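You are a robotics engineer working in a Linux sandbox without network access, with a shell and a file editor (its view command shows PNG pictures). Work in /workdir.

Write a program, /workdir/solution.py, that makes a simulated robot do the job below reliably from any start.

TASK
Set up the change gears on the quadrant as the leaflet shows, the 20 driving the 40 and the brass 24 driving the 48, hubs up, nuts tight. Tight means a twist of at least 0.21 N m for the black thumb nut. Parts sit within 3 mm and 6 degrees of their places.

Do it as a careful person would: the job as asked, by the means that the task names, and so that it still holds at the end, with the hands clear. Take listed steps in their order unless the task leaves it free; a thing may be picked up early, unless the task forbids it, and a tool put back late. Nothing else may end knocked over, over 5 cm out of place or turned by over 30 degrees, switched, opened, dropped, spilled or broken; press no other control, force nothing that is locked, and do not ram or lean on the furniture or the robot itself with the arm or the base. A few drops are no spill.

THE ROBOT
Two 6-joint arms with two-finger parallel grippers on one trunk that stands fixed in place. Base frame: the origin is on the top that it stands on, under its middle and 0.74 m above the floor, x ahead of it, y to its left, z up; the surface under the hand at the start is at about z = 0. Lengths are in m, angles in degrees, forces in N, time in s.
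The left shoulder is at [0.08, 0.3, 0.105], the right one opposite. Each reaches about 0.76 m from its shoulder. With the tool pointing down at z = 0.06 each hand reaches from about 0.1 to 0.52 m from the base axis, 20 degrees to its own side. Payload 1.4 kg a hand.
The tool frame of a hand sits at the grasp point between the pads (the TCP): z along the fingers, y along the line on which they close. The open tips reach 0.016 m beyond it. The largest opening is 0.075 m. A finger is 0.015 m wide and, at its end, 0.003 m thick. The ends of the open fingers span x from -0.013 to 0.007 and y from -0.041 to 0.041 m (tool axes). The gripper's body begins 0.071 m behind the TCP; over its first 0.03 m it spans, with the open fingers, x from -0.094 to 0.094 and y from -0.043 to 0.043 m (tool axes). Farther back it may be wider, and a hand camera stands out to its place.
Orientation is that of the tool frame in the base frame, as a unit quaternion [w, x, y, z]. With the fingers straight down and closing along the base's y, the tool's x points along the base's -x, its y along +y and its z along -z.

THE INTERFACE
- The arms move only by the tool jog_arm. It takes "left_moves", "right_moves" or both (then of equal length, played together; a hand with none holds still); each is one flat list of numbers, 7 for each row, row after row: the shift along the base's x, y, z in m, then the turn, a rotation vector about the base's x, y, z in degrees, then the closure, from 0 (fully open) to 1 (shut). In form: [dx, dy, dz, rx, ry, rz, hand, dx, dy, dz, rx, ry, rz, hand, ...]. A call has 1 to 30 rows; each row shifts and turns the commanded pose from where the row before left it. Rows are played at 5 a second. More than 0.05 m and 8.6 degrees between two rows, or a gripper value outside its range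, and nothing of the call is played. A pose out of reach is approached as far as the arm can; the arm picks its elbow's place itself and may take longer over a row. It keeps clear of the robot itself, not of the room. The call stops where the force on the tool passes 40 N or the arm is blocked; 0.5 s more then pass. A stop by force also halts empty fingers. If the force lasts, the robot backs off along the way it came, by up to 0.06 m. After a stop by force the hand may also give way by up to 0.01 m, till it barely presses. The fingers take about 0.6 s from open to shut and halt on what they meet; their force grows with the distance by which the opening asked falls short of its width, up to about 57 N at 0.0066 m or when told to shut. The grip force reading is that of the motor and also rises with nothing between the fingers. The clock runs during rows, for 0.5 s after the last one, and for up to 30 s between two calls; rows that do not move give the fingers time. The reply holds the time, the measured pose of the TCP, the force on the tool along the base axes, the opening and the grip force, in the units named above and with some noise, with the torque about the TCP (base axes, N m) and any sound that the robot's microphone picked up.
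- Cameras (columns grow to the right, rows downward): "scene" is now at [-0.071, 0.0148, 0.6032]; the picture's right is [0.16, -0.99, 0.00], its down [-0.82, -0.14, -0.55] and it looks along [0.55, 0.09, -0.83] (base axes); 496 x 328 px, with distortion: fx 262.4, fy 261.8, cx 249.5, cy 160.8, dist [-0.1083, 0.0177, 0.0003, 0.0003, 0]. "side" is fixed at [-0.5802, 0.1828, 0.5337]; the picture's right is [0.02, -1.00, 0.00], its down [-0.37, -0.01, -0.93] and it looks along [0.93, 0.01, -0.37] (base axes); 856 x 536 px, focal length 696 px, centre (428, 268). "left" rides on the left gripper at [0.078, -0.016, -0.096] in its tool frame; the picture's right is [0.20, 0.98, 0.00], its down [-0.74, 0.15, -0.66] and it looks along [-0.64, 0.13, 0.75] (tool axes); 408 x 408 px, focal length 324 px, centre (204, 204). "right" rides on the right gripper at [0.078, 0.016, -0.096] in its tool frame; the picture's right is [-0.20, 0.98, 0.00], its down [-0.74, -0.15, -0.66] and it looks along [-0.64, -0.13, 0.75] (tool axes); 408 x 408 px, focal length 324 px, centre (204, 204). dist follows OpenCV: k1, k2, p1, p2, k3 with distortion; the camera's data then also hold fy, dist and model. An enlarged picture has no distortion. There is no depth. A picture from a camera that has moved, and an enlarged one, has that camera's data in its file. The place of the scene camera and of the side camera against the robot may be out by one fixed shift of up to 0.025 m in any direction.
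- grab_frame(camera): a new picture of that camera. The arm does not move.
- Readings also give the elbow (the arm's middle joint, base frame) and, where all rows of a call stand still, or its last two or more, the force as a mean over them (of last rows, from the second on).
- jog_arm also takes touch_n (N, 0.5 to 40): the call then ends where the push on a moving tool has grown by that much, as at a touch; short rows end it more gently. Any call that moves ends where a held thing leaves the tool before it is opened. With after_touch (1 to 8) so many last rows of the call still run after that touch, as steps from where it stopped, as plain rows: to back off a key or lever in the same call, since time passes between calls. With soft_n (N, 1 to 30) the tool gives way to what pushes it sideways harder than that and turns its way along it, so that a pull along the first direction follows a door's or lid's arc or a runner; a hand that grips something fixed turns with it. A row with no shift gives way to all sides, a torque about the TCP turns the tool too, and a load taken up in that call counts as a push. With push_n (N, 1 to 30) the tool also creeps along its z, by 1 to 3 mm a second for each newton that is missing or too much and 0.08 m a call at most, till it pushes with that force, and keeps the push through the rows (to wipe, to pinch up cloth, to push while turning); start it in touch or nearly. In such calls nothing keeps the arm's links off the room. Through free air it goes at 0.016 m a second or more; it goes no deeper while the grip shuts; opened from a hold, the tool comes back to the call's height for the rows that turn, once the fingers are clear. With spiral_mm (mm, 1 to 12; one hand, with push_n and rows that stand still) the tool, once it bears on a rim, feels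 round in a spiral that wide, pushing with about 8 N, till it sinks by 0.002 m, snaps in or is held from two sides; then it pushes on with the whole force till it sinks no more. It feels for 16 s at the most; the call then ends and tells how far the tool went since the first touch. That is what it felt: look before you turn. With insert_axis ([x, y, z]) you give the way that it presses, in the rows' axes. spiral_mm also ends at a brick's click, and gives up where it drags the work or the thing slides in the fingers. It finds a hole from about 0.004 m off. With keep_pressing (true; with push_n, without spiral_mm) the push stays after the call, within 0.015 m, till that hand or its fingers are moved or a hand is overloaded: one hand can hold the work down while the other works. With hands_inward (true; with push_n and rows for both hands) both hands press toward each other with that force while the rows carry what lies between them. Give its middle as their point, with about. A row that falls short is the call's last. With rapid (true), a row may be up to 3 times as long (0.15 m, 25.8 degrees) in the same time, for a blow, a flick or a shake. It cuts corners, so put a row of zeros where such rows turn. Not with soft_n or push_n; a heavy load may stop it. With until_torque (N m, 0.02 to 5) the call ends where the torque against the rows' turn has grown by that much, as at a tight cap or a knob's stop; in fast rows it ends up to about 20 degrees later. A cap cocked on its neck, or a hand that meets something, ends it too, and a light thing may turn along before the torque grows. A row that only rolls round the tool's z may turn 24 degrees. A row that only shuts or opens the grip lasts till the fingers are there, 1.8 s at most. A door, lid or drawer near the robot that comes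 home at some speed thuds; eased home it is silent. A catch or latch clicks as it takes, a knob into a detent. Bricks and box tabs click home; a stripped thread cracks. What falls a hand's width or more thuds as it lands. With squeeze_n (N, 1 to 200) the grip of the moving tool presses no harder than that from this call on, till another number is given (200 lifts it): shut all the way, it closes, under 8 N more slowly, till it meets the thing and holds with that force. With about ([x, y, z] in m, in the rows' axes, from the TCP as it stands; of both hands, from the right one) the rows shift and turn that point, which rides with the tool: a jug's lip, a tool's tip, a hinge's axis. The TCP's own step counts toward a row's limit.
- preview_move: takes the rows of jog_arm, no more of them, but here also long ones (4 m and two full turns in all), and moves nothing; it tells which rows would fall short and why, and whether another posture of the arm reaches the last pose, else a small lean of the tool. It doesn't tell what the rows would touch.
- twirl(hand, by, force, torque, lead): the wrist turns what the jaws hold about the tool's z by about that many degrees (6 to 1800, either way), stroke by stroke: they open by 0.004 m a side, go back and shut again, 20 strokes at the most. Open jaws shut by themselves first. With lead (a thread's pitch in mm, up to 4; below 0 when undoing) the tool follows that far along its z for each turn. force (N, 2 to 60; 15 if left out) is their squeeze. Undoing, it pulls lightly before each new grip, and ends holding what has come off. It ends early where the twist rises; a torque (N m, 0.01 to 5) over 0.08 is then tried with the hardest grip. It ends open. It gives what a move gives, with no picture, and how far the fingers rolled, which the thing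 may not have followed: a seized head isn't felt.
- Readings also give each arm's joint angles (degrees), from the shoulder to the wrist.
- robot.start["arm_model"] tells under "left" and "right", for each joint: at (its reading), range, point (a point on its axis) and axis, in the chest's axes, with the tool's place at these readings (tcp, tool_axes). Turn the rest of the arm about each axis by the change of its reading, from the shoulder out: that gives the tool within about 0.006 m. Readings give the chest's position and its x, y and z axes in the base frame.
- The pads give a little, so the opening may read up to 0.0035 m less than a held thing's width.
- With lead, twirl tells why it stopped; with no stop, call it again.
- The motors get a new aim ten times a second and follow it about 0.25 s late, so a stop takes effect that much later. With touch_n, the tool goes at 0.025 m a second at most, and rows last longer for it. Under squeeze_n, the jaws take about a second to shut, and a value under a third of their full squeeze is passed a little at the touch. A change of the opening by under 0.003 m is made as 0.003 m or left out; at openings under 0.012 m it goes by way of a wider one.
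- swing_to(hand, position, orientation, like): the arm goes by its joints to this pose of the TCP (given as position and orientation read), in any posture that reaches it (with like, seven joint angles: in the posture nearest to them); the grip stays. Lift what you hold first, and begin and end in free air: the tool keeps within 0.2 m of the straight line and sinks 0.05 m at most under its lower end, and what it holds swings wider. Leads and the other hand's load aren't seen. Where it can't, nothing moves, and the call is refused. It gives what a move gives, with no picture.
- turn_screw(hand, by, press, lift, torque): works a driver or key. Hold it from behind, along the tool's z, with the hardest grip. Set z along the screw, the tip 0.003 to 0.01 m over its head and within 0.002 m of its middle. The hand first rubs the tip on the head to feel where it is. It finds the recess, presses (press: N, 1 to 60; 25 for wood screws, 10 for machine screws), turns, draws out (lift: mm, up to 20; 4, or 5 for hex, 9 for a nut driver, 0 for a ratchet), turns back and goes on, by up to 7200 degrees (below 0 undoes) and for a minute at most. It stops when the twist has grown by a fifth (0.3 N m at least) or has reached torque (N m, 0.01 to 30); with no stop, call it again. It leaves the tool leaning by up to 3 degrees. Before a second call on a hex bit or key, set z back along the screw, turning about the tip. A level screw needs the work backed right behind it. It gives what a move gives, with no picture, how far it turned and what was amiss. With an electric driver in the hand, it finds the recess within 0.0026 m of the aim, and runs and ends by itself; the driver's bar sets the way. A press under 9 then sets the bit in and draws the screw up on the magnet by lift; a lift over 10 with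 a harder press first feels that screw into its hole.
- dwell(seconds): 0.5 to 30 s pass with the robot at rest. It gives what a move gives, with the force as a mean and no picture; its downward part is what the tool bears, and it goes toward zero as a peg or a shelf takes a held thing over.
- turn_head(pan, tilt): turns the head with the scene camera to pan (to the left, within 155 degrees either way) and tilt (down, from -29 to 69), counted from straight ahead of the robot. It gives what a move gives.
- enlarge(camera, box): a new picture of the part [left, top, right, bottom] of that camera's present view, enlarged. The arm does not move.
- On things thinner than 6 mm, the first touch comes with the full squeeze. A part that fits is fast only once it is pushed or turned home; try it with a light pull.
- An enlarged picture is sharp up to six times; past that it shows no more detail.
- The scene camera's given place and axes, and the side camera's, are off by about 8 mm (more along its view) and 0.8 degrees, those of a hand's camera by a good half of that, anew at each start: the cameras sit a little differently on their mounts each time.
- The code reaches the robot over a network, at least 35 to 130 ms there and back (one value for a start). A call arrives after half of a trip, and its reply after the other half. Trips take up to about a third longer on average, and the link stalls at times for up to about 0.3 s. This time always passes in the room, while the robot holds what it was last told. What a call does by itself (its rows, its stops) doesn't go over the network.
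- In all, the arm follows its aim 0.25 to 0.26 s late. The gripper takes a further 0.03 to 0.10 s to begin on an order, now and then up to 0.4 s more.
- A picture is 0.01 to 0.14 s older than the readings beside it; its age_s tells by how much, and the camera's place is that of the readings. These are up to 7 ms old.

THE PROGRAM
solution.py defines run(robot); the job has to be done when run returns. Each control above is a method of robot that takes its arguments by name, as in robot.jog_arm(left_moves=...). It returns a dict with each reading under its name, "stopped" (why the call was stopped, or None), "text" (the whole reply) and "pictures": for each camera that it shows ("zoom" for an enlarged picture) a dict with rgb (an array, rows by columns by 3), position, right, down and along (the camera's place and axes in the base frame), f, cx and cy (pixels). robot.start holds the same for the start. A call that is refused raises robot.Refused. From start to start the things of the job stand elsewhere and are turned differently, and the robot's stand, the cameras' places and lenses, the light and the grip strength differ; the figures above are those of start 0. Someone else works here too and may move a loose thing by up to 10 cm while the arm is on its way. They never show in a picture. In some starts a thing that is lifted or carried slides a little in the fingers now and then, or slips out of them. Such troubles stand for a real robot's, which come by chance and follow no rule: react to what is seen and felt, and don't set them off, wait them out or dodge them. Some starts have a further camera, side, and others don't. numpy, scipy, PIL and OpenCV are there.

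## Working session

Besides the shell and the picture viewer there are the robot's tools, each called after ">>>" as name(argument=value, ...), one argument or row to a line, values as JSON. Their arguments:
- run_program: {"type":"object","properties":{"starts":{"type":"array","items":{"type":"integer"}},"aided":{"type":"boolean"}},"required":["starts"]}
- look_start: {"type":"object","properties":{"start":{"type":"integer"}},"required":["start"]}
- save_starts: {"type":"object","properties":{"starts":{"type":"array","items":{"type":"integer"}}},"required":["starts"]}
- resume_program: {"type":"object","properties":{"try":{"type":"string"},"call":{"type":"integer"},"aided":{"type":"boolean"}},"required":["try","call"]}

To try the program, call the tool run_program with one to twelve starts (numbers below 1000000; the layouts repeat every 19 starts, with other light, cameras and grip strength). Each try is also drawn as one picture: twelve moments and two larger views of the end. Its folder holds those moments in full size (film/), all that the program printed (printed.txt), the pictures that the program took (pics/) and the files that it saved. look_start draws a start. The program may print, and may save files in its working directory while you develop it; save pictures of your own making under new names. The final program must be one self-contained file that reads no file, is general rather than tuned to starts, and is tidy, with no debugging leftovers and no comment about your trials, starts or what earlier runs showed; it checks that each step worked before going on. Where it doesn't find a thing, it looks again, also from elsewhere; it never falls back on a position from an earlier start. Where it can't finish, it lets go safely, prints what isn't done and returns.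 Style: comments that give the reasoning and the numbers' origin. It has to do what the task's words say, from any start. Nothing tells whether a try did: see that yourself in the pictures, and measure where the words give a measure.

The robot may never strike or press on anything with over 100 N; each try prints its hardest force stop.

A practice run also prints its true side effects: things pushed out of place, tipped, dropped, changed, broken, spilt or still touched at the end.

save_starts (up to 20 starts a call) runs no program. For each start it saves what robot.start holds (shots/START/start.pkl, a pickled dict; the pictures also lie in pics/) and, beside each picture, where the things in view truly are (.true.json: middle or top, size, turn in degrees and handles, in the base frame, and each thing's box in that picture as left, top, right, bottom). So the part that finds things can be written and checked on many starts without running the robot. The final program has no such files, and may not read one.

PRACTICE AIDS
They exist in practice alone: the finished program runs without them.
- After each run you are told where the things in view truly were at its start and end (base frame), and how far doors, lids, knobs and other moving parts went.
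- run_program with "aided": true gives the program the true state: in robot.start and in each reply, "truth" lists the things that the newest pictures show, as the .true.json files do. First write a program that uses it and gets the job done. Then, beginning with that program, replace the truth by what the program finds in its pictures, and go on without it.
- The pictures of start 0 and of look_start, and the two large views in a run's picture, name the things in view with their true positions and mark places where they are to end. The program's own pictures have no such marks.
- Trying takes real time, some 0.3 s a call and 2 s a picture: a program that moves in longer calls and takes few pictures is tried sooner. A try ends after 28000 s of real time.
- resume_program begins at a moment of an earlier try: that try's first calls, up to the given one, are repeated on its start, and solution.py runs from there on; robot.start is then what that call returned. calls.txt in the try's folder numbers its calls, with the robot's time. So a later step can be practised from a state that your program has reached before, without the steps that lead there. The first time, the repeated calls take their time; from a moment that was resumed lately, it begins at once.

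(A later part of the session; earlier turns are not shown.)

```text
    ~~~^^^^^^^^^^^^^^^^^^^^^^^^^^^^^^^^^^^^^^^^^^^^^^^^^^^^^^^^^^^^^^^^^^^^^^^^^^^^^^^^^^^^^^^^^^^^^^^^^^^^^^^^^^^^^^^^^^^^^^^^^^^^^^^^^^^^^^^^^^^^^^^^^^^^^^^^^^^^^^^^^^^^^^^^^^^^^^^^^^^^^^^^^^^^^^^^^^^^^^^^^^^^^^^^^^^^^^^^^^^
  File "solution.py", line 1875, in log
    def log(*a): print('[%d]'%_CALLS[0],*a,file=_LOG,flush=True)
                 ~~~~~^^^^^^^^^^^^^^^^^^^^^^^^^^^^^^^^^^^^^^^^^^
TypeError: print() got an unexpected keyword argument 'file'

During handling of the above exception, another exception occurred:

Traceback (most recent call last):
  File "solution.py", line 1978, in run
    except Exception: log(_tb.format_exc()); _print(_tb.format_exc()[-200:])
                      ~~~^^^^^^^^^^^^^^^^^^
  File "solution.py", line 1875, in log
    def log(*a): print('[%d]'%_CALLS[0],*a,file=_LOG,flush=True)
                 ~~~~~^^^^^^^^^^^^^^^^^^^^^^^^^^^^^^^^^^^^^^^^^^
TypeError: print() got an unexpected keyword argument 'file'

start 119: the program crashed; ended at 20 s after 21 calls; force stops 0; side effects: none; picture: runs/019_start119/film.png
truly, at the start (base frame, m): gear washer middle [0.204, 0.03, 0.023], turned -118.0 degrees; keyed bush middle [0.429, 0.379, 0.022], turned -16.0 degrees; gear washer middle [0.182, -0.012, 0.023], turned -118.0 degrees; keyed bush middle [0.532, 0.167, 0.022], turned 120.0 degrees; gear washer middle [0.16, -0.055, 0.023], turned -118.0 degrees; twenty tooth gear middle [0.215, 0.13, 0.01], turned 52.0 degrees; forty tooth gear middle [0.585, 0.333, 0.01], turned 49.0 degrees; twenty-four tooth gear middle [0.489, 0.06, 0.01], turned -74.0 degrees; forty-eight tooth gear middle [0.378, -0.028, 0.01], turned 148.0 degrees; red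 gear spacer middle [0.221, -0.168, 0.01], turned 136.0 degrees; red gear spacer middle [0.298, -0.139, 0.01], turned -92.0 degrees; black thumb nut middle [0.553, 0.24, 0.009], turned 39.0 degrees; black thumb nut middle [0.324, 0.093, 0.009], turned 29.0 degrees; black thumb nut middle [0.225, 0.299, 0.009], turned -164.0 degrees; peg strip middle [0.182, -0.012, 0.012], turned -118.0 degrees; thirty-two tooth gear middle [0.721, 0.311, 0.01], turned -132.0 degrees
truly, at the end (base frame, m): keyed bush middle [0.574, 0.496, 0.022], turned -69.0 degrees; gear washer middle [0.204, 0.03, 0.023], turned -118.0 degrees; keyed bush middle [0.429, 0.379, 0.022], turned -16.0 degrees; gear washer middle [0.182, -0.012, 0.023], turned -118.0 degrees; keyed bush middle [0.532, 0.167, 0.022], turned 120.0 degrees; gear washer middle [0.16, -0.055, 0.023], turned -118.0 degrees; twenty tooth gear middle [0.215, 0.13, 0.01], turned 52.0 degrees; forty tooth gear middle [0.585, 0.333, 0.01], turned 49.0 degrees; twenty-four tooth gear middle [0.489, 0.06, 0.01], turned -74.0 degrees; forty-eight tooth gear middle [0.378, -0.028, 0.01], turned 148.0 degrees; red gear spacer middle [0.221, -0.168, 0.01], turned 136.0 degrees; red gear spacer middle [0.298, -0.139, 0.01], turned -92.0 degrees; black thumb nut middle [0.553, 0.24, 0.009], turned 39.0 degrees; black thumb nut middle [0.324, 0.093, 0.009], turned 29.0 degrees; black thumb nut middle [0.225, 0.299, 0.009], turned -164.0 degrees; peg strip middle [0.182, -0.012, 0.012], turned -118.0 degrees
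Traceback (most recent call last):
  File "solution.py", line 1973, in run
    if not STATE: return _run(robot)
                         ~~~~^^^^^^^
  File "solution.py", line 1860, in run
    action()
    ~~~~~~^^
  File "solution.py", line 1842, in work
    self.get_bearings()
    ~~~~~~~~~~~~~~~~~^^
  File "solution.py", line 1050, in get_bearings
    fit = find_quadrant(view)
  File "solution.py", line 621, in find_quadrant
    T = locate(view, quadrant_things(T), T, np.array([20, 20, 3, 0.01, 0.01, 0.05]), np.arange(0, 360, 5) * DEG).T
        ~~~~~~^^^^^^^^^^^^^^^^^^^^^^^^^^^^^^^^^^^^^^^^^^^^^^^^^^^^^^^^^^^^^^^^^^^^^^^^^^^^^^^^^^^^^^^^^^^^^^^^^^
  File "solution.py", line 1903, in locate
    log('  v%d'%n,name,'share %.2f'%f.share,_o(T,f.T),'sd',_r(np.sqrt(np.diag(f.covariance))*[1,1,1,57,57,57]),'rng %.1f'%(np.linalg.norm(f.seeming[:3,3]-view.eye)-np.linalg.norm(f.T[:3,3]-view.eye)),'%.1fs'%(_time.time()-t0))
    ~~~^^^^^^^^^^^^^^^^^^^^^^^^^^^^^^^^^^^^^^^^^^^^^^^^^^^^^^^^^^^^^^^^^^^^^^^^^^^^^^^^^^^^^^^^^^^^^^^^^^^^^^^^^^^^^^^^^^^^^^^^^^^^^^^^^^^^^^^^^^^^^^^^^^^^^^^^^^^^^^^^^^^^^^^^^^^^^^^^^^^^^^^^^^^^^^^^^^^^^^^^^^^^^^^^^^^^^^^^^^^
  File "solution.py", line 1875, in log
    def log(*a): print('[%d]'%_CALLS[0],*a,file=_LOG,flush=True)
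                 ~~~~~^^^^^^^^^^^^^^^^^^^^^^^^^^^^^^^^^^^^^^^^^^
TypeError: print() got an unexpected keyword argument 'file'

During handling of the above exception, another exception occurred:

Traceback (most recent call last):
  File "solution.py", line 1978, in run
    except Exception: log(_tb.format_exc()); _print(_tb.format_exc()[-200:])
                      ~~~^^^^^^^^^^^^^^^^^^
  File "solution.py", line 1875, in log
    def log(*a): print('[%d]'%_CALLS[0],*a,file=_LOG,flush=True)
                 ~~~~~^^^^^^^^^^^^^^^^^^^^^^^^^^^^^^^^^^^^^^^^^^
TypeError: print() got an unexpected keyword argument 'file'

start 120: the program crashed; ended at 19 s after 21 calls; force stops 0; side effects: none; picture: runs/019_start120/film.png
truly, at the start (base frame, m): keyed bush middle [0.33, 0.271, 0.022], turned -42.0 degrees; gear washer middle [0.25, 0.004, 0.023], turned -132.0 degrees; keyed bush middle [0.511, 0.29, 0.022], turned 158.0 degrees; gear washer middle [0.218, -0.031, 0.023], turned -132.0 degrees; keyed bush middle [0.607, 0.235, 0.022], turned 24.0 degrees; gear washer middle [0.186, -0.067, 0.023], turned -132.0 degrees; twenty tooth gear middle [0.441, 0.599, 0.01], turned -154.0 degrees; forty tooth gear middle [0.234, 0.246, 0.01], turned -65.0 degrees; twenty-four tooth gear middle [0.526, 0.094, 0.01], turned -32.0 degrees; forty-eight tooth gear middle [0.379, -0.019, 0.01], turned 115.0 degrees; red gear spacer middle [0.343, -0.199, 0.01], turned -23.0 degrees; red gear spacer middle [0.257, -0.097, 0.01], turned 84.0 degrees; black thumb nut middle [0.16, 0.029, 0.009], turned -13.0 degrees; black thumb nut middle [0.195, 0.111, 0.009], turned -5.0 degrees; black thumb nut middle [0.289, 0.159, 0.009], turned -113.0 degrees;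 peg strip middle [0.218, -0.031, 0.012], turned -132.0 degrees
truly, at the end (base frame, m): keyed bush middle [0.33, 0.271, 0.022], turned -42.0 degrees; gear washer middle [0.25, 0.004, 0.023], turned -132.0 degrees; keyed bush middle [0.511, 0.29, 0.022], turned 158.0 degrees; gear washer middle [0.218, -0.031, 0.023], turned -132.0 degrees; keyed bush middle [0.607, 0.235, 0.022], turned 24.0 degrees; gear washer middle [0.186, -0.067, 0.023], turned -132.0 degrees; twenty tooth gear middle [0.441, 0.599, 0.01], turned -154.0 degrees; forty tooth gear middle [0.234, 0.246, 0.01], turned -65.0 degrees; twenty-four tooth gear middle [0.526, 0.094, 0.01], turned -32.0 degrees; forty-eight tooth gear middle [0.379, -0.019, 0.01], turned 115.0 degrees; red gear spacer middle [0.343, -0.199, 0.01], turned -23.0 degrees; red gear spacer middle [0.257, -0.097, 0.01], turned 84.0 degrees; black thumb nut middle [0.16, 0.029, 0.009], turned -13.0 degrees; black thumb nut middle [0.195, 0.111, 0.009], turned -5.0 degrees; black thumb nut middle [0.289, 0.159, 0.009], turned -113.0 degrees; peg strip middle [0.218, -0.031, 0.012], turned -132.0 degrees
Traceback (most recent call last):
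  File "solution.py", line 1973, in run
    if not STATE: return _run(robot)
                         ~~~~^^^^^^^
  File "solution.py", line 1860, in run
    action()
    ~~~~~~^^
  File "solution.py", line 1842, in work
    self.get_bearings()
    ~~~~~~~~~~~~~~~~~^^
  File "solution.py", line 1050, in get_bearings
    fit = find_quadrant(view)
  File "solution.py", line 621, in find_quadrant
    T = locate(view, quadrant_things(T), T, np.array([20, 20, 3, 0.01, 0.01, 0.05]), np.arange(0, 360, 5) * DEG).T
        ~~~~~~^^^^^^^^^^^^^^^^^^^^^^^^^^^^^^^^^^^^^^^^^^^^^^^^^^^^^^^^^^^^^^^^^^^^^^^^^^^^^^^^^^^^^^^^^^^^^^^^^^
  File "solution.py", line 1903, in locate
    log('  v%d'%n,name,'share %.2f'%f.share,_o(T,f.T),'sd',_r(np.sqrt(np.diag(f.covariance))*[1,1,1,57,57,57]),'rng %.1f'%(np.linalg.norm(f.seeming[:3,3]-view.eye)-np.linalg.norm(f.T[:3,3]-view.eye)),'%.1fs'%(_time.time()-t0))
    ~~~^^^^^^^^^^^^^^^^^^^^^^^^^^^^^^^^^^^^^^^^^^^^^^^^^^^^^^^^^^^^^^^^^^^^^^^^^^^^^^^^^^^^^^^^^^^^^^^^^^^^^^^^^^^^^^^^^^^^^^^^^^^^^^^^^^^^^^^^^^^^^^^^^^^^^^^^^^^^^^^^^^^^^^^^^^^^^^^^^^^^^^^^^^^^^^^^^^^^^^^^^^^^^^^^^^^^^^^^^^^
  File "solution.py", line 1875, in log
    def log(*a): print('[%d]'%_CALLS[0],*a,file=_LOG,flush=True)
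                 ~~~~~^^^^^^^^^^^^^^^^^^^^^^^^^^^^^^^^^^^^^^^^^^
TypeError: print() got an unexpected keyword argument 'file'

During handling of the above exception, another exception occurred:

Traceback (most recent call last):
  File "solution.py", line 1978, in run
    except Exception: log(_tb.format_exc()); _print(_tb.format_exc()[-200:])
                      ~~~^^^^^^^^^^^^^^^^^^
  File "solution.py", line 1875, in log
    def log(*a): print('[%d]'%_CALLS[0],*a,file=_LOG,flush=True)
                 ~~~~~^^^^^^^^^^^^^^^^^^^^^^^^^^^^^^^^^^^^^^^^^^
TypeError: print() got an unexpected keyword argument 'file'

start 121: the program crashed; ended at 20 s after 21 calls; force stops 0; side effects: none; picture: runs/019_start121/film.png
truly, at the start (base frame, m): keyed bush middle [0.552, 0.3, 0.022], turned 102.0 degrees; gear washer middle [0.22, 0.095, 0.023], turned -116.0 degrees; keyed bush middle [0.377, 0.324, 0.022], turned -86.0 degrees; gear washer middle [0.199, 0.051, 0.023], turned -116.0 degrees; keyed bush middle [0.456, 0.36, 0.022], turned 82.0 degrees; gear washer middle [0.178, 0.008, 0.023], turned -116.0 degrees; twenty tooth gear middle [0.49, 0.108, 0.01], turned -84.0 degrees; forty tooth gear middle [0.583, 0.409, 0.01], turned -37.0 degrees; twenty-four tooth gear middle [0.359, 0.49, 0.01], turned 125.0 degrees; forty-eight tooth gear middle [0.376, -0.026, 0.01], turned -119.0 degrees; red gear spacer middle [0.295, 0.031, 0.01], turned 46.0 degrees; red gear spacer middle [0.154, -0.1, 0.01], turned -146.0 degrees; black thumb nut middle [0.291, 0.251, 0.009], turned 17.0 degrees; black thumb nut middle [0.197, -0.261, 0.009], turned -94.0 degrees; black thumb nut middle [0.283, -0.18, 0.009], turned -77.0 degrees; peg strip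 middle [0.199, 0.051, 0.012], turned -116.0 degrees
truly, at the end (base frame, m): keyed bush middle [0.552, 0.3, 0.022], turned 102.0 degrees; gear washer middle [0.22, 0.095, 0.023], turned -116.0 degrees; keyed bush middle [0.377, 0.324, 0.022], turned -86.0 degrees; gear washer middle [0.199, 0.051, 0.023], turned -116.0 degrees; keyed bush middle [0.456, 0.36, 0.022], turned 82.0 degrees; gear washer middle [0.178, 0.008, 0.023], turned -116.0 degrees; twenty tooth gear middle [0.49, 0.108, 0.01], turned -84.0 degrees; forty tooth gear middle [0.583, 0.409, 0.01], turned -37.0 degrees; twenty-four tooth gear middle [0.359, 0.49, 0.01], turned 125.0 degrees; forty-eight tooth gear middle [0.376, -0.026, 0.01], turned -119.0 degrees; red gear spacer middle [0.295, 0.031, 0.01], turned 46.0 degrees; red gear spacer middle [0.154, -0.1, 0.01], turned -146.0 degrees; black thumb nut middle [0.291, 0.251, 0.009], turned 17.0 degrees; black thumb nut middle [0.197, -0.261, 0.009], turned -94.0 degrees; black thumb nut middle [0.283, -0.18, 0.009], turned -77.0 degrees; peg strip middle [0.199, 0.051, 0.012], turned -116.0 degrees
Traceback (most recent call last):
  File "solution.py", line 1973, in run
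    if not STATE: return _run(robot)
                         ~~~~^^^^^^^
  File "solution.py", line 1860, in run
    action()
    ~~~~~~^^
  File "solution.py", line 1842, in work
    self.get_bearings()
    ~~~~~~~~~~~~~~~~~^^
  File "solution.py", line 1050, in get_bearings
    fit = find_quadrant(view)
  File "solution.py", line 621, in find_quadrant
    T = locate(view, quadrant_things(T), T, np.array([20, 20, 3, 0.01, 0.01, 0.05]), np.arange(0, 360, 5) * DEG).T
        ~~~~~~^^^^^^^^^^^^^^^^^^^^^^^^^^^^^^^^^^^^^^^^^^^^^^^^^^^^^^^^^^^^^^^^^^^^^^^^^^^^^^^^^^^^^^^^^^^^^^^^^^
  File "solution.py", line 1903, in locate
    log('  v%d'%n,name,'share %.2f'%f.share,_o(T,f.T),'sd',_r(np.sqrt(np.diag(f.covariance))*[1,1,1,57,57,57]),'rng %.1f'%(np.linalg.norm(f.seeming[:3,3]-view.eye)-np.linalg.norm(f.T[:3,3]-view.eye)),'%.1fs'%(_time.time()-t0))
    ~~~^^^^^^^^^^^^^^^^^^^^^^^^^^^^^^^^^^^^^^^^^^^^^^^^^^^^^^^^^^^^^^^^^^^^^^^^^^^^^^^^^^^^^^^^^^^^^^^^^^^^^^^^^^^^^^^^^^^^^^^^^^^^^^^^^^^^^^^^^^^^^^^^^^^^^^^^^^^^^^^^^^^^^^^^^^^^^^^^^^^^^^^^^^^^^^^^^^^^^^^^^^^^^^^^^^^^^^^^^^^
  File "solution.py", line 1875, in log
    def log(*a): print('[%d]'%_CALLS[0],*a,file=_LOG,flush=True)
                 ~~~~~^^^^^^^^^^^^^^^^^^^^^^^^^^^^^^^^^^^^^^^^^^
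TypeError: print() got an unexpected keyword argument 'file'

During handling of the above exception, another exception occurred:

Traceback (most recent call last):
  File "solution.py", line 1978, in run
    except Exception: log(_tb.format_exc()); _print(_tb.format_exc()[-200:])
                      ~~~^^^^^^^^^^^^^^^^^^
  File "solution.py", line 1875, in log
    def log(*a): print('[%d]'%_CALLS[0],*a,file=_LOG,flush=True)
                 ~~~~~^^^^^^^^^^^^^^^^^^^^^^^^^^^^^^^^^^^^^^^^^^
TypeError: print() got an unexpected keyword argument 'file'

start 122: the program crashed; ended at 19 s after 21 calls; force stops 0; side effects: none; picture: runs/019_start122/film.png
truly, at the start (base frame, m): keyed bush middle [0.352, 0.537, 0.022], turned -125.0 degrees; gear washer middle [0.313, -0.059, 0.023], turned -163.0 degrees; keyed bush middle [0.462, 0.319, 0.022], turned -95.0 degrees; gear washer middle [0.268, -0.074, 0.023], turned -163.0 degrees; keyed bush middle [0.652, 0.481, 0.022], turned -92.0 degrees; gear washer middle [0.222, -0.088, 0.023], turned -163.0 degrees; twenty tooth gear middle [0.693, 0.424, 0.01], turned 30.0 degrees; forty tooth gear middle [0.328, 0.419, 0.01], turned 17.0 degrees; twenty-four tooth gear middle [0.554, 0.224, 0.01], turned 59.0 degrees; forty-eight tooth gear middle [0.391, 0.035, 0.01], turned 31.0 degrees; red gear spacer middle [0.127, -0.088, 0.01], turned -163.0 degrees; red gear spacer middle [0.333, -0.145, 0.01], turned 83.0 degrees; black thumb nut middle [0.223, 0.134, 0.009], turned -126.0 degrees; black thumb nut middle [0.165, 0.163, 0.009], turned -171.0 degrees; black thumb nut middle [0.108, -0.154, 0.009], turned -148.0 degrees; peg strip middle [0.268, -0.074, 0.012], turned -163.0 degrees
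truly, at the end (base frame, m): keyed bush middle [0.352, 0.537, 0.022], turned -125.0 degrees; gear washer middle [0.313, -0.059, 0.023], turned -163.0 degrees; keyed bush middle [0.462, 0.319, 0.022], turned -95.0 degrees; gear washer middle [0.268, -0.074, 0.023], turned -163.0 degrees; keyed bush middle [0.652, 0.481, 0.022], turned -92.0 degrees; gear washer middle [0.222, -0.088, 0.023], turned -163.0 degrees; twenty tooth gear middle [0.693, 0.424, 0.01], turned 30.0 degrees; forty tooth gear middle [0.328, 0.419, 0.01], turned 17.0 degrees; twenty-four tooth gear middle [0.554, 0.224, 0.01], turned 59.0 degrees; forty-eight tooth gear middle [0.391, 0.035, 0.01], turned 31.0 degrees; red gear spacer middle [0.127, -0.088, 0.01], turned -163.0 degrees; red gear spacer middle [0.333, -0.145, 0.01], turned 83.0 degrees; black thumb nut middle [0.223, 0.134, 0.009], turned -126.0 degrees; black thumb nut middle [0.165, 0.163, 0.009], turned -171.0 degrees; black thumb nut middle [0.108, -0.154, 0.009], turned -148.0 degrees; peg strip middle [0.268, -0.074, 0.012], turned -163.0 degrees
Traceback (most recent call last):
  File "solution.py", line 1973, in run
    if not STATE: return _run(robot)
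                         ~~~~^^^^^^^
  File "solution.py", line 1860, in run
    action()
    ~~~~~~^^
  File "solution.py", line 1842, in work
    self.get_bearings()
    ~~~~~~~~~~~~~~~~~^^
  File "solution.py", line 1050, in get_bearings
    fit = find_quadrant(view)
  File "solution.py", line 621, in find_quadrant
    T = locate(view, quadrant_things(T), T, np.array([20, 20, 3, 0.01, 0.01, 0.05]), np.arange(0, 360, 5) * DEG).T
        ~~~~~~^^^^^^^^^^^^^^^^^^^^^^^^^^^^^^^^^^^^^^^^^^^^^^^^^^^^^^^^^^^^^^^^^^^^^^^^^^^^^^^^^^^^^^^^^^^^^^^^^^
  File "solution.py", line 1903, in locate
    log('  v%d'%n,name,'share %.2f'%f.share,_o(T,f.T),'sd',_r(np.sqrt(np.diag(f.covariance))*[1,1,1,57,57,57]),'rng %.1f'%(np.linalg.norm(f.seeming[:3,3]-view.eye)-np.linalg.norm(f.T[:3,3]-view.eye)),'%.1fs'%(_time.time()-t0))
    ~~~^^^^^^^^^^^^^^^^^^^^^^^^^^^^^^^^^^^^^^^^^^^^^^^^^^^^^^^^^^^^^^^^^^^^^^^^^^^^^^^^^^^^^^^^^^^^^^^^^^^^^^^^^^^^^^^^^^^^^^^^^^^^^^^^^^^^^^^^^^^^^^^^^^^^^^^^^^^^^^^^^^^^^^^^^^^^^^^^^^^^^^^^^^^^^^^^^^^^^^^^^^^^^^^^^^^^^^^^^^^
  File "solution.py", line 1875, in log
    def log(*a): print('[%d]'%_CALLS[0],*a,file=_LOG,flush=True)
                 ~~~~~^^^^^^^^^^^^^^^^^^^^^^^^^^^^^^^^^^^^^^^^^^
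TypeError: print() got an unexpected keyword argument 'file'

During handling of the above exception, another exception occurred:

Traceback (most recent call last):
  File "solution.py", line 1978, in run
    except Exception: log(_tb.format_exc()); _print(_tb.format_exc()[-200:])
                      ~~~^^^^^^^^^^^^^^^^^^
  File "solution.py", line 1875, in log
    def log(*a): print('[%d]'%_CALLS[0],*a,file=_LOG,flush=True)
                 ~~~~~^^^^^^^^^^^^^^^^^^^^^^^^^^^^^^^^^^^^^^^^^^
TypeError: print() got an unexpected keyword argument 'file'

start 123: the program crashed; ended at 18 s after 21 calls; force stops 0; side effects: none; picture: runs/019_start123/film.png
truly, at the start (base frame, m): keyed bush middle [0.402, 0.192, 0.022], turned 120.0 degrees; gear washer middle [0.13, 0.142, 0.023], turned -150.0 degrees; keyed bush middle [0.569, 0.51, 0.022], turned 8.0 degrees; gear washer middle [0.089, 0.117, 0.023], turned -150.0 degrees; keyed bush middle [0.416, 0.368, 0.022], turned 108.0 degrees; gear washer middle [0.048, 0.093, 0.023], turned -150.0 degrees; twenty tooth gear middle [0.235, 0.198, 0.01], turned -152.0 degrees; forty tooth gear middle [0.5, 0.316, 0.01], turned 95.0 degrees; twenty-four tooth gear middle [0.362, 0.452, 0.01], turned -75.0 degrees; forty-eight tooth gear middle [0.276, 0.02, 0.01], turned -128.0 degrees; red gear spacer middle [0.102, -0.131, 0.01], turned -73.0 degrees; red gear spacer middle [0.128, -0.07, 0.01], turned -119.0 degrees; black thumb nut middle [0.337, 0.363, 0.01], turned 100.0 degrees; black thumb nut middle [0.204, 0.283, 0.009], turned 168.0 degrees; black thumb nut middle [0.185, 0.06, 0.009], turned 160.0 degrees; gear leaflet middle [0.581, 0.07, 0.133], turned -135.0 degrees
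truly, at the end (base frame, m): keyed bush middle [0.402, 0.192, 0.022], turned 120.0 degrees; gear washer middle [0.13, 0.142, 0.023], turned -150.0 degrees; keyed bush middle [0.569, 0.51, 0.022], turned 8.0 degrees; gear washer middle [0.089, 0.117, 0.023], turned -150.0 degrees; keyed bush middle [0.416, 0.368, 0.022], turned 108.0 degrees; gear washer middle [0.048, 0.093, 0.023], turned -150.0 degrees; twenty tooth gear middle [0.235, 0.198, 0.01], turned -152.0 degrees; forty tooth gear middle [0.5, 0.316, 0.01], turned 95.0 degrees; twenty-four tooth gear middle [0.362, 0.452, 0.01], turned -75.0 degrees; forty-eight tooth gear middle [0.276, 0.02, 0.01], turned -128.0 degrees; red gear spacer middle [0.102, -0.131, 0.01], turned -73.0 degrees; red gear spacer middle [0.128, -0.07, 0.01], turned -119.0 degrees; black thumb nut middle [0.337, 0.363, 0.01], turned 100.0 degrees; black thumb nut middle [0.204, 0.283, 0.009], turned 168.0 degrees; black thumb nut middle [0.185, 0.06, 0.009], turned 160.0 degrees; gear leaflet middle [0.581, 0.07, 0.133], turned -135.0 degrees
Traceback (most recent call last):
  File "solution.py", line 1973, in run
    if not STATE: return _run(robot)
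                         ~~~~^^^^^^^
  File "solution.py", line 1860, in run
    action()
    ~~~~~~^^
  File "solution.py", line 1842, in work
    self.get_bearings()
    ~~~~~~~~~~~~~~~~~^^
  File "solution.py", line 1050, in get_bearings
    fit = find_quadrant(view)
  File "solution.py", line 621, in find_quadrant
    T = locate(view, quadrant_things(T), T, np.array([20, 20, 3, 0.01, 0.01, 0.05]), np.arange(0, 360, 5) * DEG).T
        ~~~~~~^^^^^^^^^^^^^^^^^^^^^^^^^^^^^^^^^^^^^^^^^^^^^^^^^^^^^^^^^^^^^^^^^^^^^^^^^^^^^^^^^^^^^^^^^^^^^^^^^^
  File "solution.py", line 1903, in locate
    log('  v%d'%n,name,'share %.2f'%f.share,_o(T,f.T),'sd',_r(np.sqrt(np.diag(f.covariance))*[1,1,1,57,57,57]),'rng %.1f'%(np.linalg.norm(f.seeming[:3,3]-view.eye)-np.linalg.norm(f.T[:3,3]-view.eye)),'%.1fs'%(_time.time()-t0))
    ~~~^^^^^^^^^^^^^^^^^^^^^^^^^^^^^^^^^^^^^^^^^^^^^^^^^^^^^^^^^^^^^^^^^^^^^^^^^^^^^^^^^^^^^^^^^^^^^^^^^^^^^^^^^^^^^^^^^^^^^^^^^^^^^^^^^^^^^^^^^^^^^^^^^^^^^^^^^^^^^^^^^^^^^^^^^^^^^^^^^^^^^^^^^^^^^^^^^^^^^^^^^^^^^^^^^^^^^^^^^^^
  File "solution.py", line 1875, in log
    def log(*a): print('[%d]'%_CALLS[0],*a,file=_LOG,flush=True)
                 ~~~~~^^^^^^^^^^^^^^^^^^^^^^^^^^^^^^^^^^^^^^^^^^
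TypeError: print() got an unexpected keyword argument 'file'

During handling of the above exception, another exception occurred:

Traceback (most recent call last):
  File "solution.py", line 1978, in run
    except Exception: log(_tb.format_exc()); _print(_tb.format_exc()[-200:])
                      ~~~^^^^^^^^^^^^^^^^^^
  File "solution.py", line 1875, in log
    def log(*a): print('[%d]'%_CALLS[0],*a,file=_LOG,flush=True)
                 ~~~~~^^^^^^^^^^^^^^^^^^^^^^^^^^^^^^^^^^^^^^^^^^
TypeError: print() got an unexpected keyword argument 'file'

start 124: the program crashed; ended at 12 s after 20 calls; force stops 0; side effects: none; picture: runs/019_start124/film.png
truly, at the start (base frame, m): keyed bush middle [0.54, 0.357, 0.022], turned -145.0 degrees; gear washer middle [0.289, -0.026, 0.023], turned -148.0 degrees; keyed bush middle [0.333, 0.297, 0.022], turned -54.0 degrees; gear washer middle [0.248, -0.051, 0.023], turned -148.0 degrees; keyed bush middle [0.626, 0.245, 0.022], turned 66.0 degrees; gear washer middle [0.208, -0.077, 0.023], turned -148.0 degrees; twenty tooth gear middle [0.275, 0.396, 0.01], turned -99.0 degrees; forty tooth gear middle [0.697, 0.443, 0.01], turned 5.0 degrees; twenty-four tooth gear middle [0.411, 0.437, 0.01], turned -133.0 degrees; forty-eight tooth gear middle [0.456, 0.055, 0.01], turned -56.0 degrees; red gear spacer middle [0.289, -0.216, 0.01], turned -13.0 degrees; red gear spacer middle [0.376, -0.086, 0.01], turned -40.0 degrees; black thumb nut middle [0.228, 0.044, 0.009], turned 96.0 degrees; black thumb nut middle [0.104, -0.152, 0.009], turned 165.0 degrees; black thumb nut middle [0.136, -0.056, 0.009], turned 140.0 degrees; peg strip middle [0.248, -0.051, 0.012], turned -148.0 degrees
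truly, at the end (base frame, m): keyed bush middle [0.54, 0.357, 0.022], turned -145.0 degrees; gear washer middle [0.289, -0.026, 0.023], turned -148.0 degrees; keyed bush middle [0.333, 0.297, 0.022], turned -54.0 degrees; gear washer middle [0.248, -0.051, 0.023], turned -148.0 degrees; keyed bush middle [0.626, 0.245, 0.022], turned 66.0 degrees; gear washer middle [0.208, -0.077, 0.023], turned -148.0 degrees; twenty tooth gear middle [0.275, 0.396, 0.01], turned -99.0 degrees; forty tooth gear middle [0.697, 0.443, 0.01], turned 5.0 degrees; twenty-four tooth gear middle [0.411, 0.437, 0.01], turned -133.0 degrees; forty-eight tooth gear middle [0.456, 0.055, 0.01], turned -56.0 degrees; red gear spacer middle [0.289, -0.216, 0.01], turned -13.0 degrees; red gear spacer middle [0.376, -0.086, 0.01], turned -40.0 degrees; black thumb nut middle [0.228, 0.044, 0.009], turned 96.0 degrees; black thumb nut middle [0.104, -0.152, 0.009], turned 165.0 degrees; black thumb nut middle [0.136, -0.056, 0.009], turned 140.0 degrees; peg strip middle [0.248, -0.051, 0.012], turned -148.0 degrees
Traceback (most recent call last):
  File "solution.py", line 1973, in run
    if not STATE: return _run(robot)
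                         ~~~~^^^^^^^
  File "solution.py", line 1860, in run
    action()
    ~~~~~~^^
  File "solution.py", line 1842, in work
    self.get_bearings()
    ~~~~~~~~~~~~~~~~~^^
  File "solution.py", line 1050, in get_bearings
    fit = find_quadrant(view)
  File "solution.py", line 621, in find_quadrant
    T = locate(view, quadrant_things(T), T, np.array([20, 20, 3, 0.01, 0.01, 0.05]), np.arange(0, 360, 5) * DEG).T
        ~~~~~~^^^^^^^^^^^^^^^^^^^^^^^^^^^^^^^^^^^^^^^^^^^^^^^^^^^^^^^^^^^^^^^^^^^^^^^^^^^^^^^^^^^^^^^^^^^^^^^^^^
  File "solution.py", line 1903, in locate
    log('  v%d'%n,name,'share %.2f'%f.share,_o(T,f.T),'sd',_r(np.sqrt(np.diag(f.covariance))*[1,1,1,57,57,57]),'rng %.1f'%(np.linalg.norm(f.seeming[:3,3]-view.eye)-np.linalg.norm(f.T[:3,3]-view.eye)),'%.1fs'%(_time.time()-t0))
    ~~~^^^^^^^^^^^^^^^^^^^^^^^^^^^^^^^^^^^^^^^^^^^^^^^^^^^^^^^^^^^^^^^^^^^^^^^^^^^^^^^^^^^^^^^^^^^^^^^^^^^^^^^^^^^^^^^^^^^^^^^^^^^^^^^^^^^^^^^^^^^^^^^^^^^^^^^^^^^^^^^^^^^^^^^^^^^^^^^^^^^^^^^^^^^^^^^^^^^^^^^^^^^^^^^^^^^^^^^^^^^
  File "solution.py", line 1875, in log
    def log(*a): print('[%d]'%_CALLS[0],*a,file=_LOG,flush=True)
                 ~~~~~^^^^^^^^^^^^^^^^^^^^^^^^^^^^^^^^^^^^^^^^^^
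TypeError: print() got an unexpected keyword argument 'file'

During handling of the above exception, another exception occurred:

Traceback (most recent call last):
  File "solution.py", line 1978, in run
    except Exception: log(_tb.format_exc()); _print(_tb.format_exc()[-200:])
                      ~~~^^^^^^^^^^^^^^^^^^
  File "solution.py", line 1875, in log
    def log(*a): print('[%d]'%_CALLS[0],*a,file=_LOG,flush=True)
                 ~~~~~^^^^^^^^^^^^^^^^^^^^^^^^^^^^^^^^^^^^^^^^^^
TypeError: print() got an unexpected keyword argument 'file'

start 125: the program crashed; ended at 20 s after 21 calls; force stops 0; side effects: none; picture: runs/019_start125/film.png
truly, at the start (base frame, m): keyed bush middle [0.641, 0.401, 0.022], turned 117.0 degrees; gear washer middle [0.195, 0.056, 0.023], turned -149.0 degrees; keyed bush middle [0.198, 0.235, 0.022], turned -21.0 degrees; gear washer middle [0.154, 0.031, 0.023], turned -149.0 degrees; keyed bush middle [0.313, 0.255, 0.022], turned -40.0 degrees; gear washer middle [0.113, 0.006, 0.023], turned -149.0 degrees; twenty tooth gear middle [0.54, 0.299, 0.01], turned 34.0 degrees; forty tooth gear middle [0.492, 0.103, 0.01], turned -150.0 degrees; twenty-four tooth gear middle [0.495, 0.376, 0.01], turned 42.0 degrees; forty-eight tooth gear middle [0.313, -0.274, 0.01], turned 99.0 degrees; red gear spacer middle [0.45, -0.003, 0.01], turned -126.0 degrees; red gear spacer middle [0.304, 0.072, 0.01], turned -135.0 degrees; black thumb nut middle [0.218, -0.181, 0.009], turned -63.0 degrees; black thumb nut middle [0.311, 0.401, 0.009], turned -96.0 degrees; black thumb nut middle [0.356, 0.028, 0.009], turned 147.0 degrees; gear leaflet middle [0.643, -0.004, 0.133], turned -135.0 degrees
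truly, at the end (base frame, m): keyed bush middle [0.641, 0.401, 0.022], turned 117.0 degrees; gear washer middle [0.195, 0.056, 0.023], turned -149.0 degrees; keyed bush middle [0.198, 0.235, 0.022], turned -21.0 degrees; gear washer middle [0.154, 0.031, 0.023], turned -149.0 degrees; keyed bush middle [0.313, 0.255, 0.022], turned -40.0 degrees; gear washer middle [0.113, 0.006, 0.023], turned -149.0 degrees; twenty tooth gear middle [0.54, 0.299, 0.01], turned 34.0 degrees; forty tooth gear middle [0.492, 0.103, 0.01], turned -150.0 degrees; twenty-four tooth gear middle [0.495, 0.376, 0.01], turned 42.0 degrees; forty-eight tooth gear middle [0.313, -0.274, 0.01], turned 99.0 degrees; red gear spacer middle [0.45, -0.003, 0.01], turned -126.0 degrees; red gear spacer middle [0.304, 0.072, 0.01], turned -135.0 degrees; black thumb nut middle [0.218, -0.181, 0.009], turned -63.0 degrees; black thumb nut middle [0.311, 0.401, 0.009], turned -96.0 degrees; black thumb nut middle [0.356, 0.028, 0.009], turned 147.0 degrees; gear leaflet middle [0.643, -0.004, 0.133], turned -135.0 degrees
Traceback (most recent call last):
  File "solution.py", line 1973, in run
    if not STATE: return _run(robot)
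                         ~~~~^^^^^^^
  File "solution.py", line 1860, in run
    action()
    ~~~~~~^^
  File "solution.py", line 1842, in work
    self.get_bearings()
    ~~~~~~~~~~~~~~~~~^^
  File "solution.py", line 1050, in get_bearings
    fit = find_quadrant(view)
  File "solution.py", line 621, in find_quadrant
    T = locate(view, quadrant_things(T), T, np.array([20, 20, 3, 0.01, 0.01, 0.05]), np.arange(0, 360, 5) * DEG).T
        ~~~~~~^^^^^^^^^^^^^^^^^^^^^^^^^^^^^^^^^^^^^^^^^^^^^^^^^^^^^^^^^^^^^^^^^^^^^^^^^^^^^^^^^^^^^^^^^^^^^^^^^^
  File "solution.py", line 1903, in locate
    log('  v%d'%n,name,'share %.2f'%f.share,_o(T,f.T),'sd',_r(np.sqrt(np.diag(f.covariance))*[1,1,1,57,57,57]),'rng %.1f'%(np.linalg.norm(f.seeming[:3,3]-view.eye)-np.linalg.norm(f.T[:3,3]-view.eye)),'%.1fs'%(_time.time()-t0))
    ~~~^^^^^^^^^^^^^^^^^^^^^^^^^^^^^^^^^^^^^^^^^^^^^^^^^^^^^^^^^^^^^^^^^^^^^^^^^^^^^^^^^^^^^^^^^^^^^^^^^^^^^^^^^^^^^^^^^^^^^^^^^^^^^^^^^^^^^^^^^^^^^^^^^^^^^^^^^^^^^^^^^^^^^^^^^^^^^^^^^^^^^^^^^^^^^^^^^^^^^^^^^^^^^^^^^^^^^^^^^^^
  File "solution.py", line 1875, in log
    def log(*a): print('[%d]'%_CALLS[0],*a,file=_LOG,flush=True)
                 ~~~~~^^^^^^^^^^^^^^^^^^^^^^^^^^^^^^^^^^^^^^^^^^
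TypeError: print() got an unexpected keyword argument 'file'

During handling of the above exception, another exception occurred:

Traceback (most recent call last):
  File "solution.py", line 1978, in run
    except Exception: log(_tb.format_exc()); _print(_tb.format_exc()[-200:])
                      ~~~^^^^^^^^^^^^^^^^^^
  File "solution.py", line 1875, in log
    def log(*a): print('[%d]'%_CALLS[0],*a,file=_LOG,flush=True)
                 ~~~~~^^^^^^^^^^^^^^^^^^^^^^^^^^^^^^^^^^^^^^^^^^
TypeError: print() got an unexpected keyword argument 'file'

start 126: the program crashed; ended at 19 s after 21 calls; force stops 0; side effects: none; picture: runs/019_start126/film.png
truly, at the start (base frame, m): keyed bush middle [0.519, 0.306, 0.022], turned -153.0 degrees; gear washer middle [0.169, 0.114, 0.023], turned -115.0 degrees; keyed bush middle [0.672, 0.221, 0.022], turned 17.0 degrees; gear washer middle [0.149, 0.07, 0.023], turned -115.0 degrees; keyed bush middle [0.395, 0.394, 0.022], turned -108.0 degrees; gear washer middle [0.128, 0.027, 0.023], turned -115.0 degrees; twenty tooth gear middle [0.707, 0.45, 0.01], turned -124.0 degrees; forty tooth gear middle [0.243, 0.393, 0.01], turned -143.0 degrees; twenty-four tooth gear middle [0.569, 0.22, 0.01], turned -71.0 degrees; forty-eight tooth gear middle [0.447, 0.027, 0.01], turned -135.0 degrees; red gear spacer middle [0.243, -0.032, 0.01], turned -136.0 degrees; red gear spacer middle [0.221, -0.099, 0.01], turned 133.0 degrees; black thumb nut middle [0.302, 0.248, 0.009], turned 1.0 degrees; black thumb nut middle [0.151, -0.092, 0.009], turned 112.0 degrees; black thumb nut middle [0.298, -0.062, 0.009], turned 123.0 degrees; thirty-two tooth gear middle [0.721, 0.311, 0.01], turned -132.0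 degrees
truly, at the end (base frame, m): keyed bush middle [0.519, 0.306, 0.022], turned -153.0 degrees; gear washer middle [0.169, 0.114, 0.023], turned -115.0 degrees; keyed bush middle [0.672, 0.221, 0.022], turned 17.0 degrees; gear washer middle [0.149, 0.07, 0.023], turned -115.0 degrees; keyed bush middle [0.395, 0.394, 0.022], turned -108.0 degrees; gear washer middle [0.128, 0.027, 0.023], turned -115.0 degrees; twenty tooth gear middle [0.707, 0.45, 0.01], turned -124.0 degrees; forty tooth gear middle [0.243, 0.393, 0.01], turned -143.0 degrees; twenty-four tooth gear middle [0.569, 0.22, 0.01], turned -71.0 degrees; forty-eight tooth gear middle [0.447, 0.027, 0.01], turned -135.0 degrees; red gear spacer middle [0.243, -0.032, 0.01], turned -136.0 degrees; red gear spacer middle [0.221, -0.099, 0.01], turned 133.0 degrees; black thumb nut middle [0.302, 0.248, 0.009], turned 1.0 degrees; black thumb nut middle [0.151, -0.092, 0.009], turned 112.0 degrees; black thumb nut middle [0.298, -0.062, 0.009], turned 123.0 degrees; gear leaflet middle [0.621, -0.027, 0.133], turned -135.0 degrees
Traceback (most recent call last):
  File "solution.py", line 1973, in run
    if not STATE: return _run(robot)
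                         ~~~~^^^^^^^
  File "solution.py", line 1860, in run
    action()
    ~~~~~~^^
  File "solution.py", line 1842, in work
    self.get_bearings()
    ~~~~~~~~~~~~~~~~~^^
  File "solution.py", line 1050, in get_bearings
    fit = find_quadrant(view)
  File "solution.py", line 621, in find_quadrant
    T = locate(view, quadrant_things(T), T, np.array([20, 20, 3, 0.01, 0.01, 0.05]), np.arange(0, 360, 5) * DEG).T
        ~~~~~~^^^^^^^^^^^^^^^^^^^^^^^^^^^^^^^^^^^^^^^^^^^^^^^^^^^^^^^^^^^^^^^^^^^^^^^^^^^^^^^^^^^^^^^^^^^^^^^^^^
  File "solution.py", line 1903, in locate
    log('  v%d'%n,name,'share %.2f'%f.share,_o(T,f.T),'sd',_r(np.sqrt(np.diag(f.covariance))*[1,1,1,57,57,57]),'rng %.1f'%(np.linalg.norm(f.seeming[:3,3]-view.eye)-np.linalg.norm(f.T[:3,3]-view.eye)),'%.1fs'%(_time.time()-t0))
    ~~~^^^^^^^^^^^^^^^^^^^^^^^^^^^^^^^^^^^^^^^^^^^^^^^^^^^^^^^^^^^^^^^^^^^^^^^^^^^^^^^^^^^^^^^^^^^^^^^^^^^^^^^^^^^^^^^^^^^^^^^^^^^^^^^^^^^^^^^^^^^^^^^^^^^^^^^^^^^^^^^^^^^^^^^^^^^^^^^^^^^^^^^^^^^^^^^^^^^^^^^^^^^^^^^^^^^^^^^^^^^
  File "solution.py", line 1875, in log
    def log(*a): print('[%d]'%_CALLS[0],*a,file=_LOG,flush=True)
                 ~~~~~^^^^^^^^^^^^^^^^^^^^^^^^^^^^^^^^^^^^^^^^^^
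TypeError: print() got an unexpected keyword argument 'file'

During handling of the above exception, another exception occurred:

Traceback (most recent call last):
  File "solution.py", line 1978, in run
    except Exception: log(_tb.format_exc()); _print(_tb.format_exc()[-200:])
                      ~~~^^^^^^^^^^^^^^^^^^
  File "solution.py", line 1875, in log
    def log(*a): print('[%d]'%_CALLS[0],*a,file=_LOG,flush=True)
                 ~~~~~^^^^^^^^^^^^^^^^^^^^^^^^^^^^^^^^^^^^^^^^^^
TypeError: print() got an unexpected keyword argument 'file'

start 132: the program crashed; ended at 19 s after 21 calls; force stops 0; side effects: none; picture: runs/019_start132/film.png
truly, at the start (base frame, m): keyed bush middle [0.407, 0.308, 0.022], turned -105.0 degrees; gear washer middle [0.183, 0.078, 0.023], turned -126.0 degrees; keyed bush middle [0.454, 0.256, 0.022], turned -64.0 degrees; gear washer middle [0.155, 0.039, 0.023], turned -126.0 degrees; keyed bush middle [0.485, 0.601, 0.022], turned -48.0 degrees; gear washer middle [0.127, 0.0, 0.023], turned -126.0 degrees; twenty tooth gear middle [0.422, 0.498, 0.01], turned -44.0 degrees; forty tooth gear middle [0.534, 0.42, 0.01], turned 66.0 degrees; twenty-four tooth gear middle [0.27, 0.345, 0.01], turned 144.0 degrees; forty-eight tooth gear middle [0.339, 0.019, 0.01], turned 52.0 degrees; red gear spacer middle [0.134, 0.141, 0.01], turned -37.0 degrees; red gear spacer middle [0.25, -0.077, 0.01], turned -24.0 degrees; black thumb nut middle [0.467, 0.199, 0.009], turned -30.0 degrees; black thumb nut middle [0.118, 0.225, 0.009], turned 167.0 degrees; black thumb nut middle [0.253, -0.291, 0.009], turned -174.0 degrees; thirty-two tooth gear middle [0.651, 0.311, 0.01], turned -132.0 degrees
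truly, at the end (base frame, m): keyed bush middle [0.407, 0.308, 0.022], turned -105.0 degrees; gear washer middle [0.183, 0.078, 0.023], turned -126.0 degrees; keyed bush middle [0.454, 0.256, 0.022], turned -64.0 degrees; gear washer middle [0.155, 0.039, 0.023], turned -126.0 degrees; keyed bush middle [0.485, 0.601, 0.022], turned -48.0 degrees; gear washer middle [0.127, 0.0, 0.023], turned -126.0 degrees; twenty tooth gear middle [0.422, 0.498, 0.01], turned -44.0 degrees; forty tooth gear middle [0.534, 0.42, 0.01], turned 66.0 degrees; twenty-four tooth gear middle [0.27, 0.345, 0.01], turned 144.0 degrees; forty-eight tooth gear middle [0.339, 0.019, 0.01], turned 52.0 degrees; red gear spacer middle [0.134, 0.141, 0.01], turned -37.0 degrees; red gear spacer middle [0.25, -0.077, 0.01], turned -24.0 degrees; black thumb nut middle [0.467, 0.199, 0.009], turned -30.0 degrees; black thumb nut middle [0.118, 0.225, 0.009], turned 167.0 degrees; black thumb nut middle [0.253, -0.291, 0.009], turned -174.0 degrees; gear leaflet middle [0.515, -0.062, 0.133], turned -137.0 degrees
Traceback (most recent call last):
  File "solution.py", line 1973, in run
    if not STATE: return _run(robot)
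                         ~~~~^^^^^^^
  File "solution.py", line 1860, in run
    action()
    ~~~~~~^^
  File "solution.py", line 1842, in work
    self.get_bearings()
    ~~~~~~~~~~~~~~~~~^^
  File "solution.py", line 1050, in get_bearings
    fit = find_quadrant(view)
  File "solution.py", line 621, in find_quadrant
    T = locate(view, quadrant_things(T), T, np.array([20, 20, 3, 0.01, 0.01, 0.05]), np.arange(0, 360, 5) * DEG).T
        ~~~~~~^^^^^^^^^^^^^^^^^^^^^^^^^^^^^^^^^^^^^^^^^^^^^^^^^^^^^^^^^^^^^^^^^^^^^^^^^^^^^^^^^^^^^^^^^^^^^^^^^^
  File "solution.py", line 1903, in locate
    log('  v%d'%n,name,'share %.2f'%f.share,_o(T,f.T),'sd',_r(np.sqrt(np.diag(f.covariance))*[1,1,1,57,57,57]),'rng %.1f'%(np.linalg.norm(f.seeming[:3,3]-view.eye)-np.linalg.norm(f.T[:3,3]-view.eye)),'%.1fs'%(_time.time()-t0))
    ~~~^^^^^^^^^^^^^^^^^^^^^^^^^^^^^^^^^^^^^^^^^^^^^^^^^^^^^^^^^^^^^^^^^^^^^^^^^^^^^^^^^^^^^^^^^^^^^^^^^^^^^^^^^^^^^^^^^^^^^^^^^^^^^^^^^^^^^^^^^^^^^^^^^^^^^^^^^^^^^^^^^^^^^^^^^^^^^^^^^^^^^^^^^^^^^^^^^^^^^^^^^^^^^^^^^^^^^^^^^^^
  File "solution.py", line 1875, in log
    def log(*a): print('[%d]'%_CALLS[0],*a,file=_LOG,flush=True)
                 ~~~~~^^^^^^^^^^^^^^^^^^^^^^^^^^^^^^^^^^^^^^^^^^
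TypeError: print() got an unexpected keyword argument 'file'

During handling of the above exception, another exception occurred:

Traceback (most recent call last):
  File "solution.py", line 1978, in run
    except Exception: log(_tb.format_exc()); _print(_tb.format_exc()[-200:])
                      ~~~^^^^^^^^^^^^^^^^^^
  File "solution.py", line 1875, in log
    def log(*a): print('[%d]'%_CALLS[0],*a,file=_LOG,flush=True)
                 ~~~~~^^^^^^^^^^^^^^^^^^^^^^^^^^^^^^^^^^^^^^^^^^
TypeError: print() got an unexpected keyword argument 'file'
```

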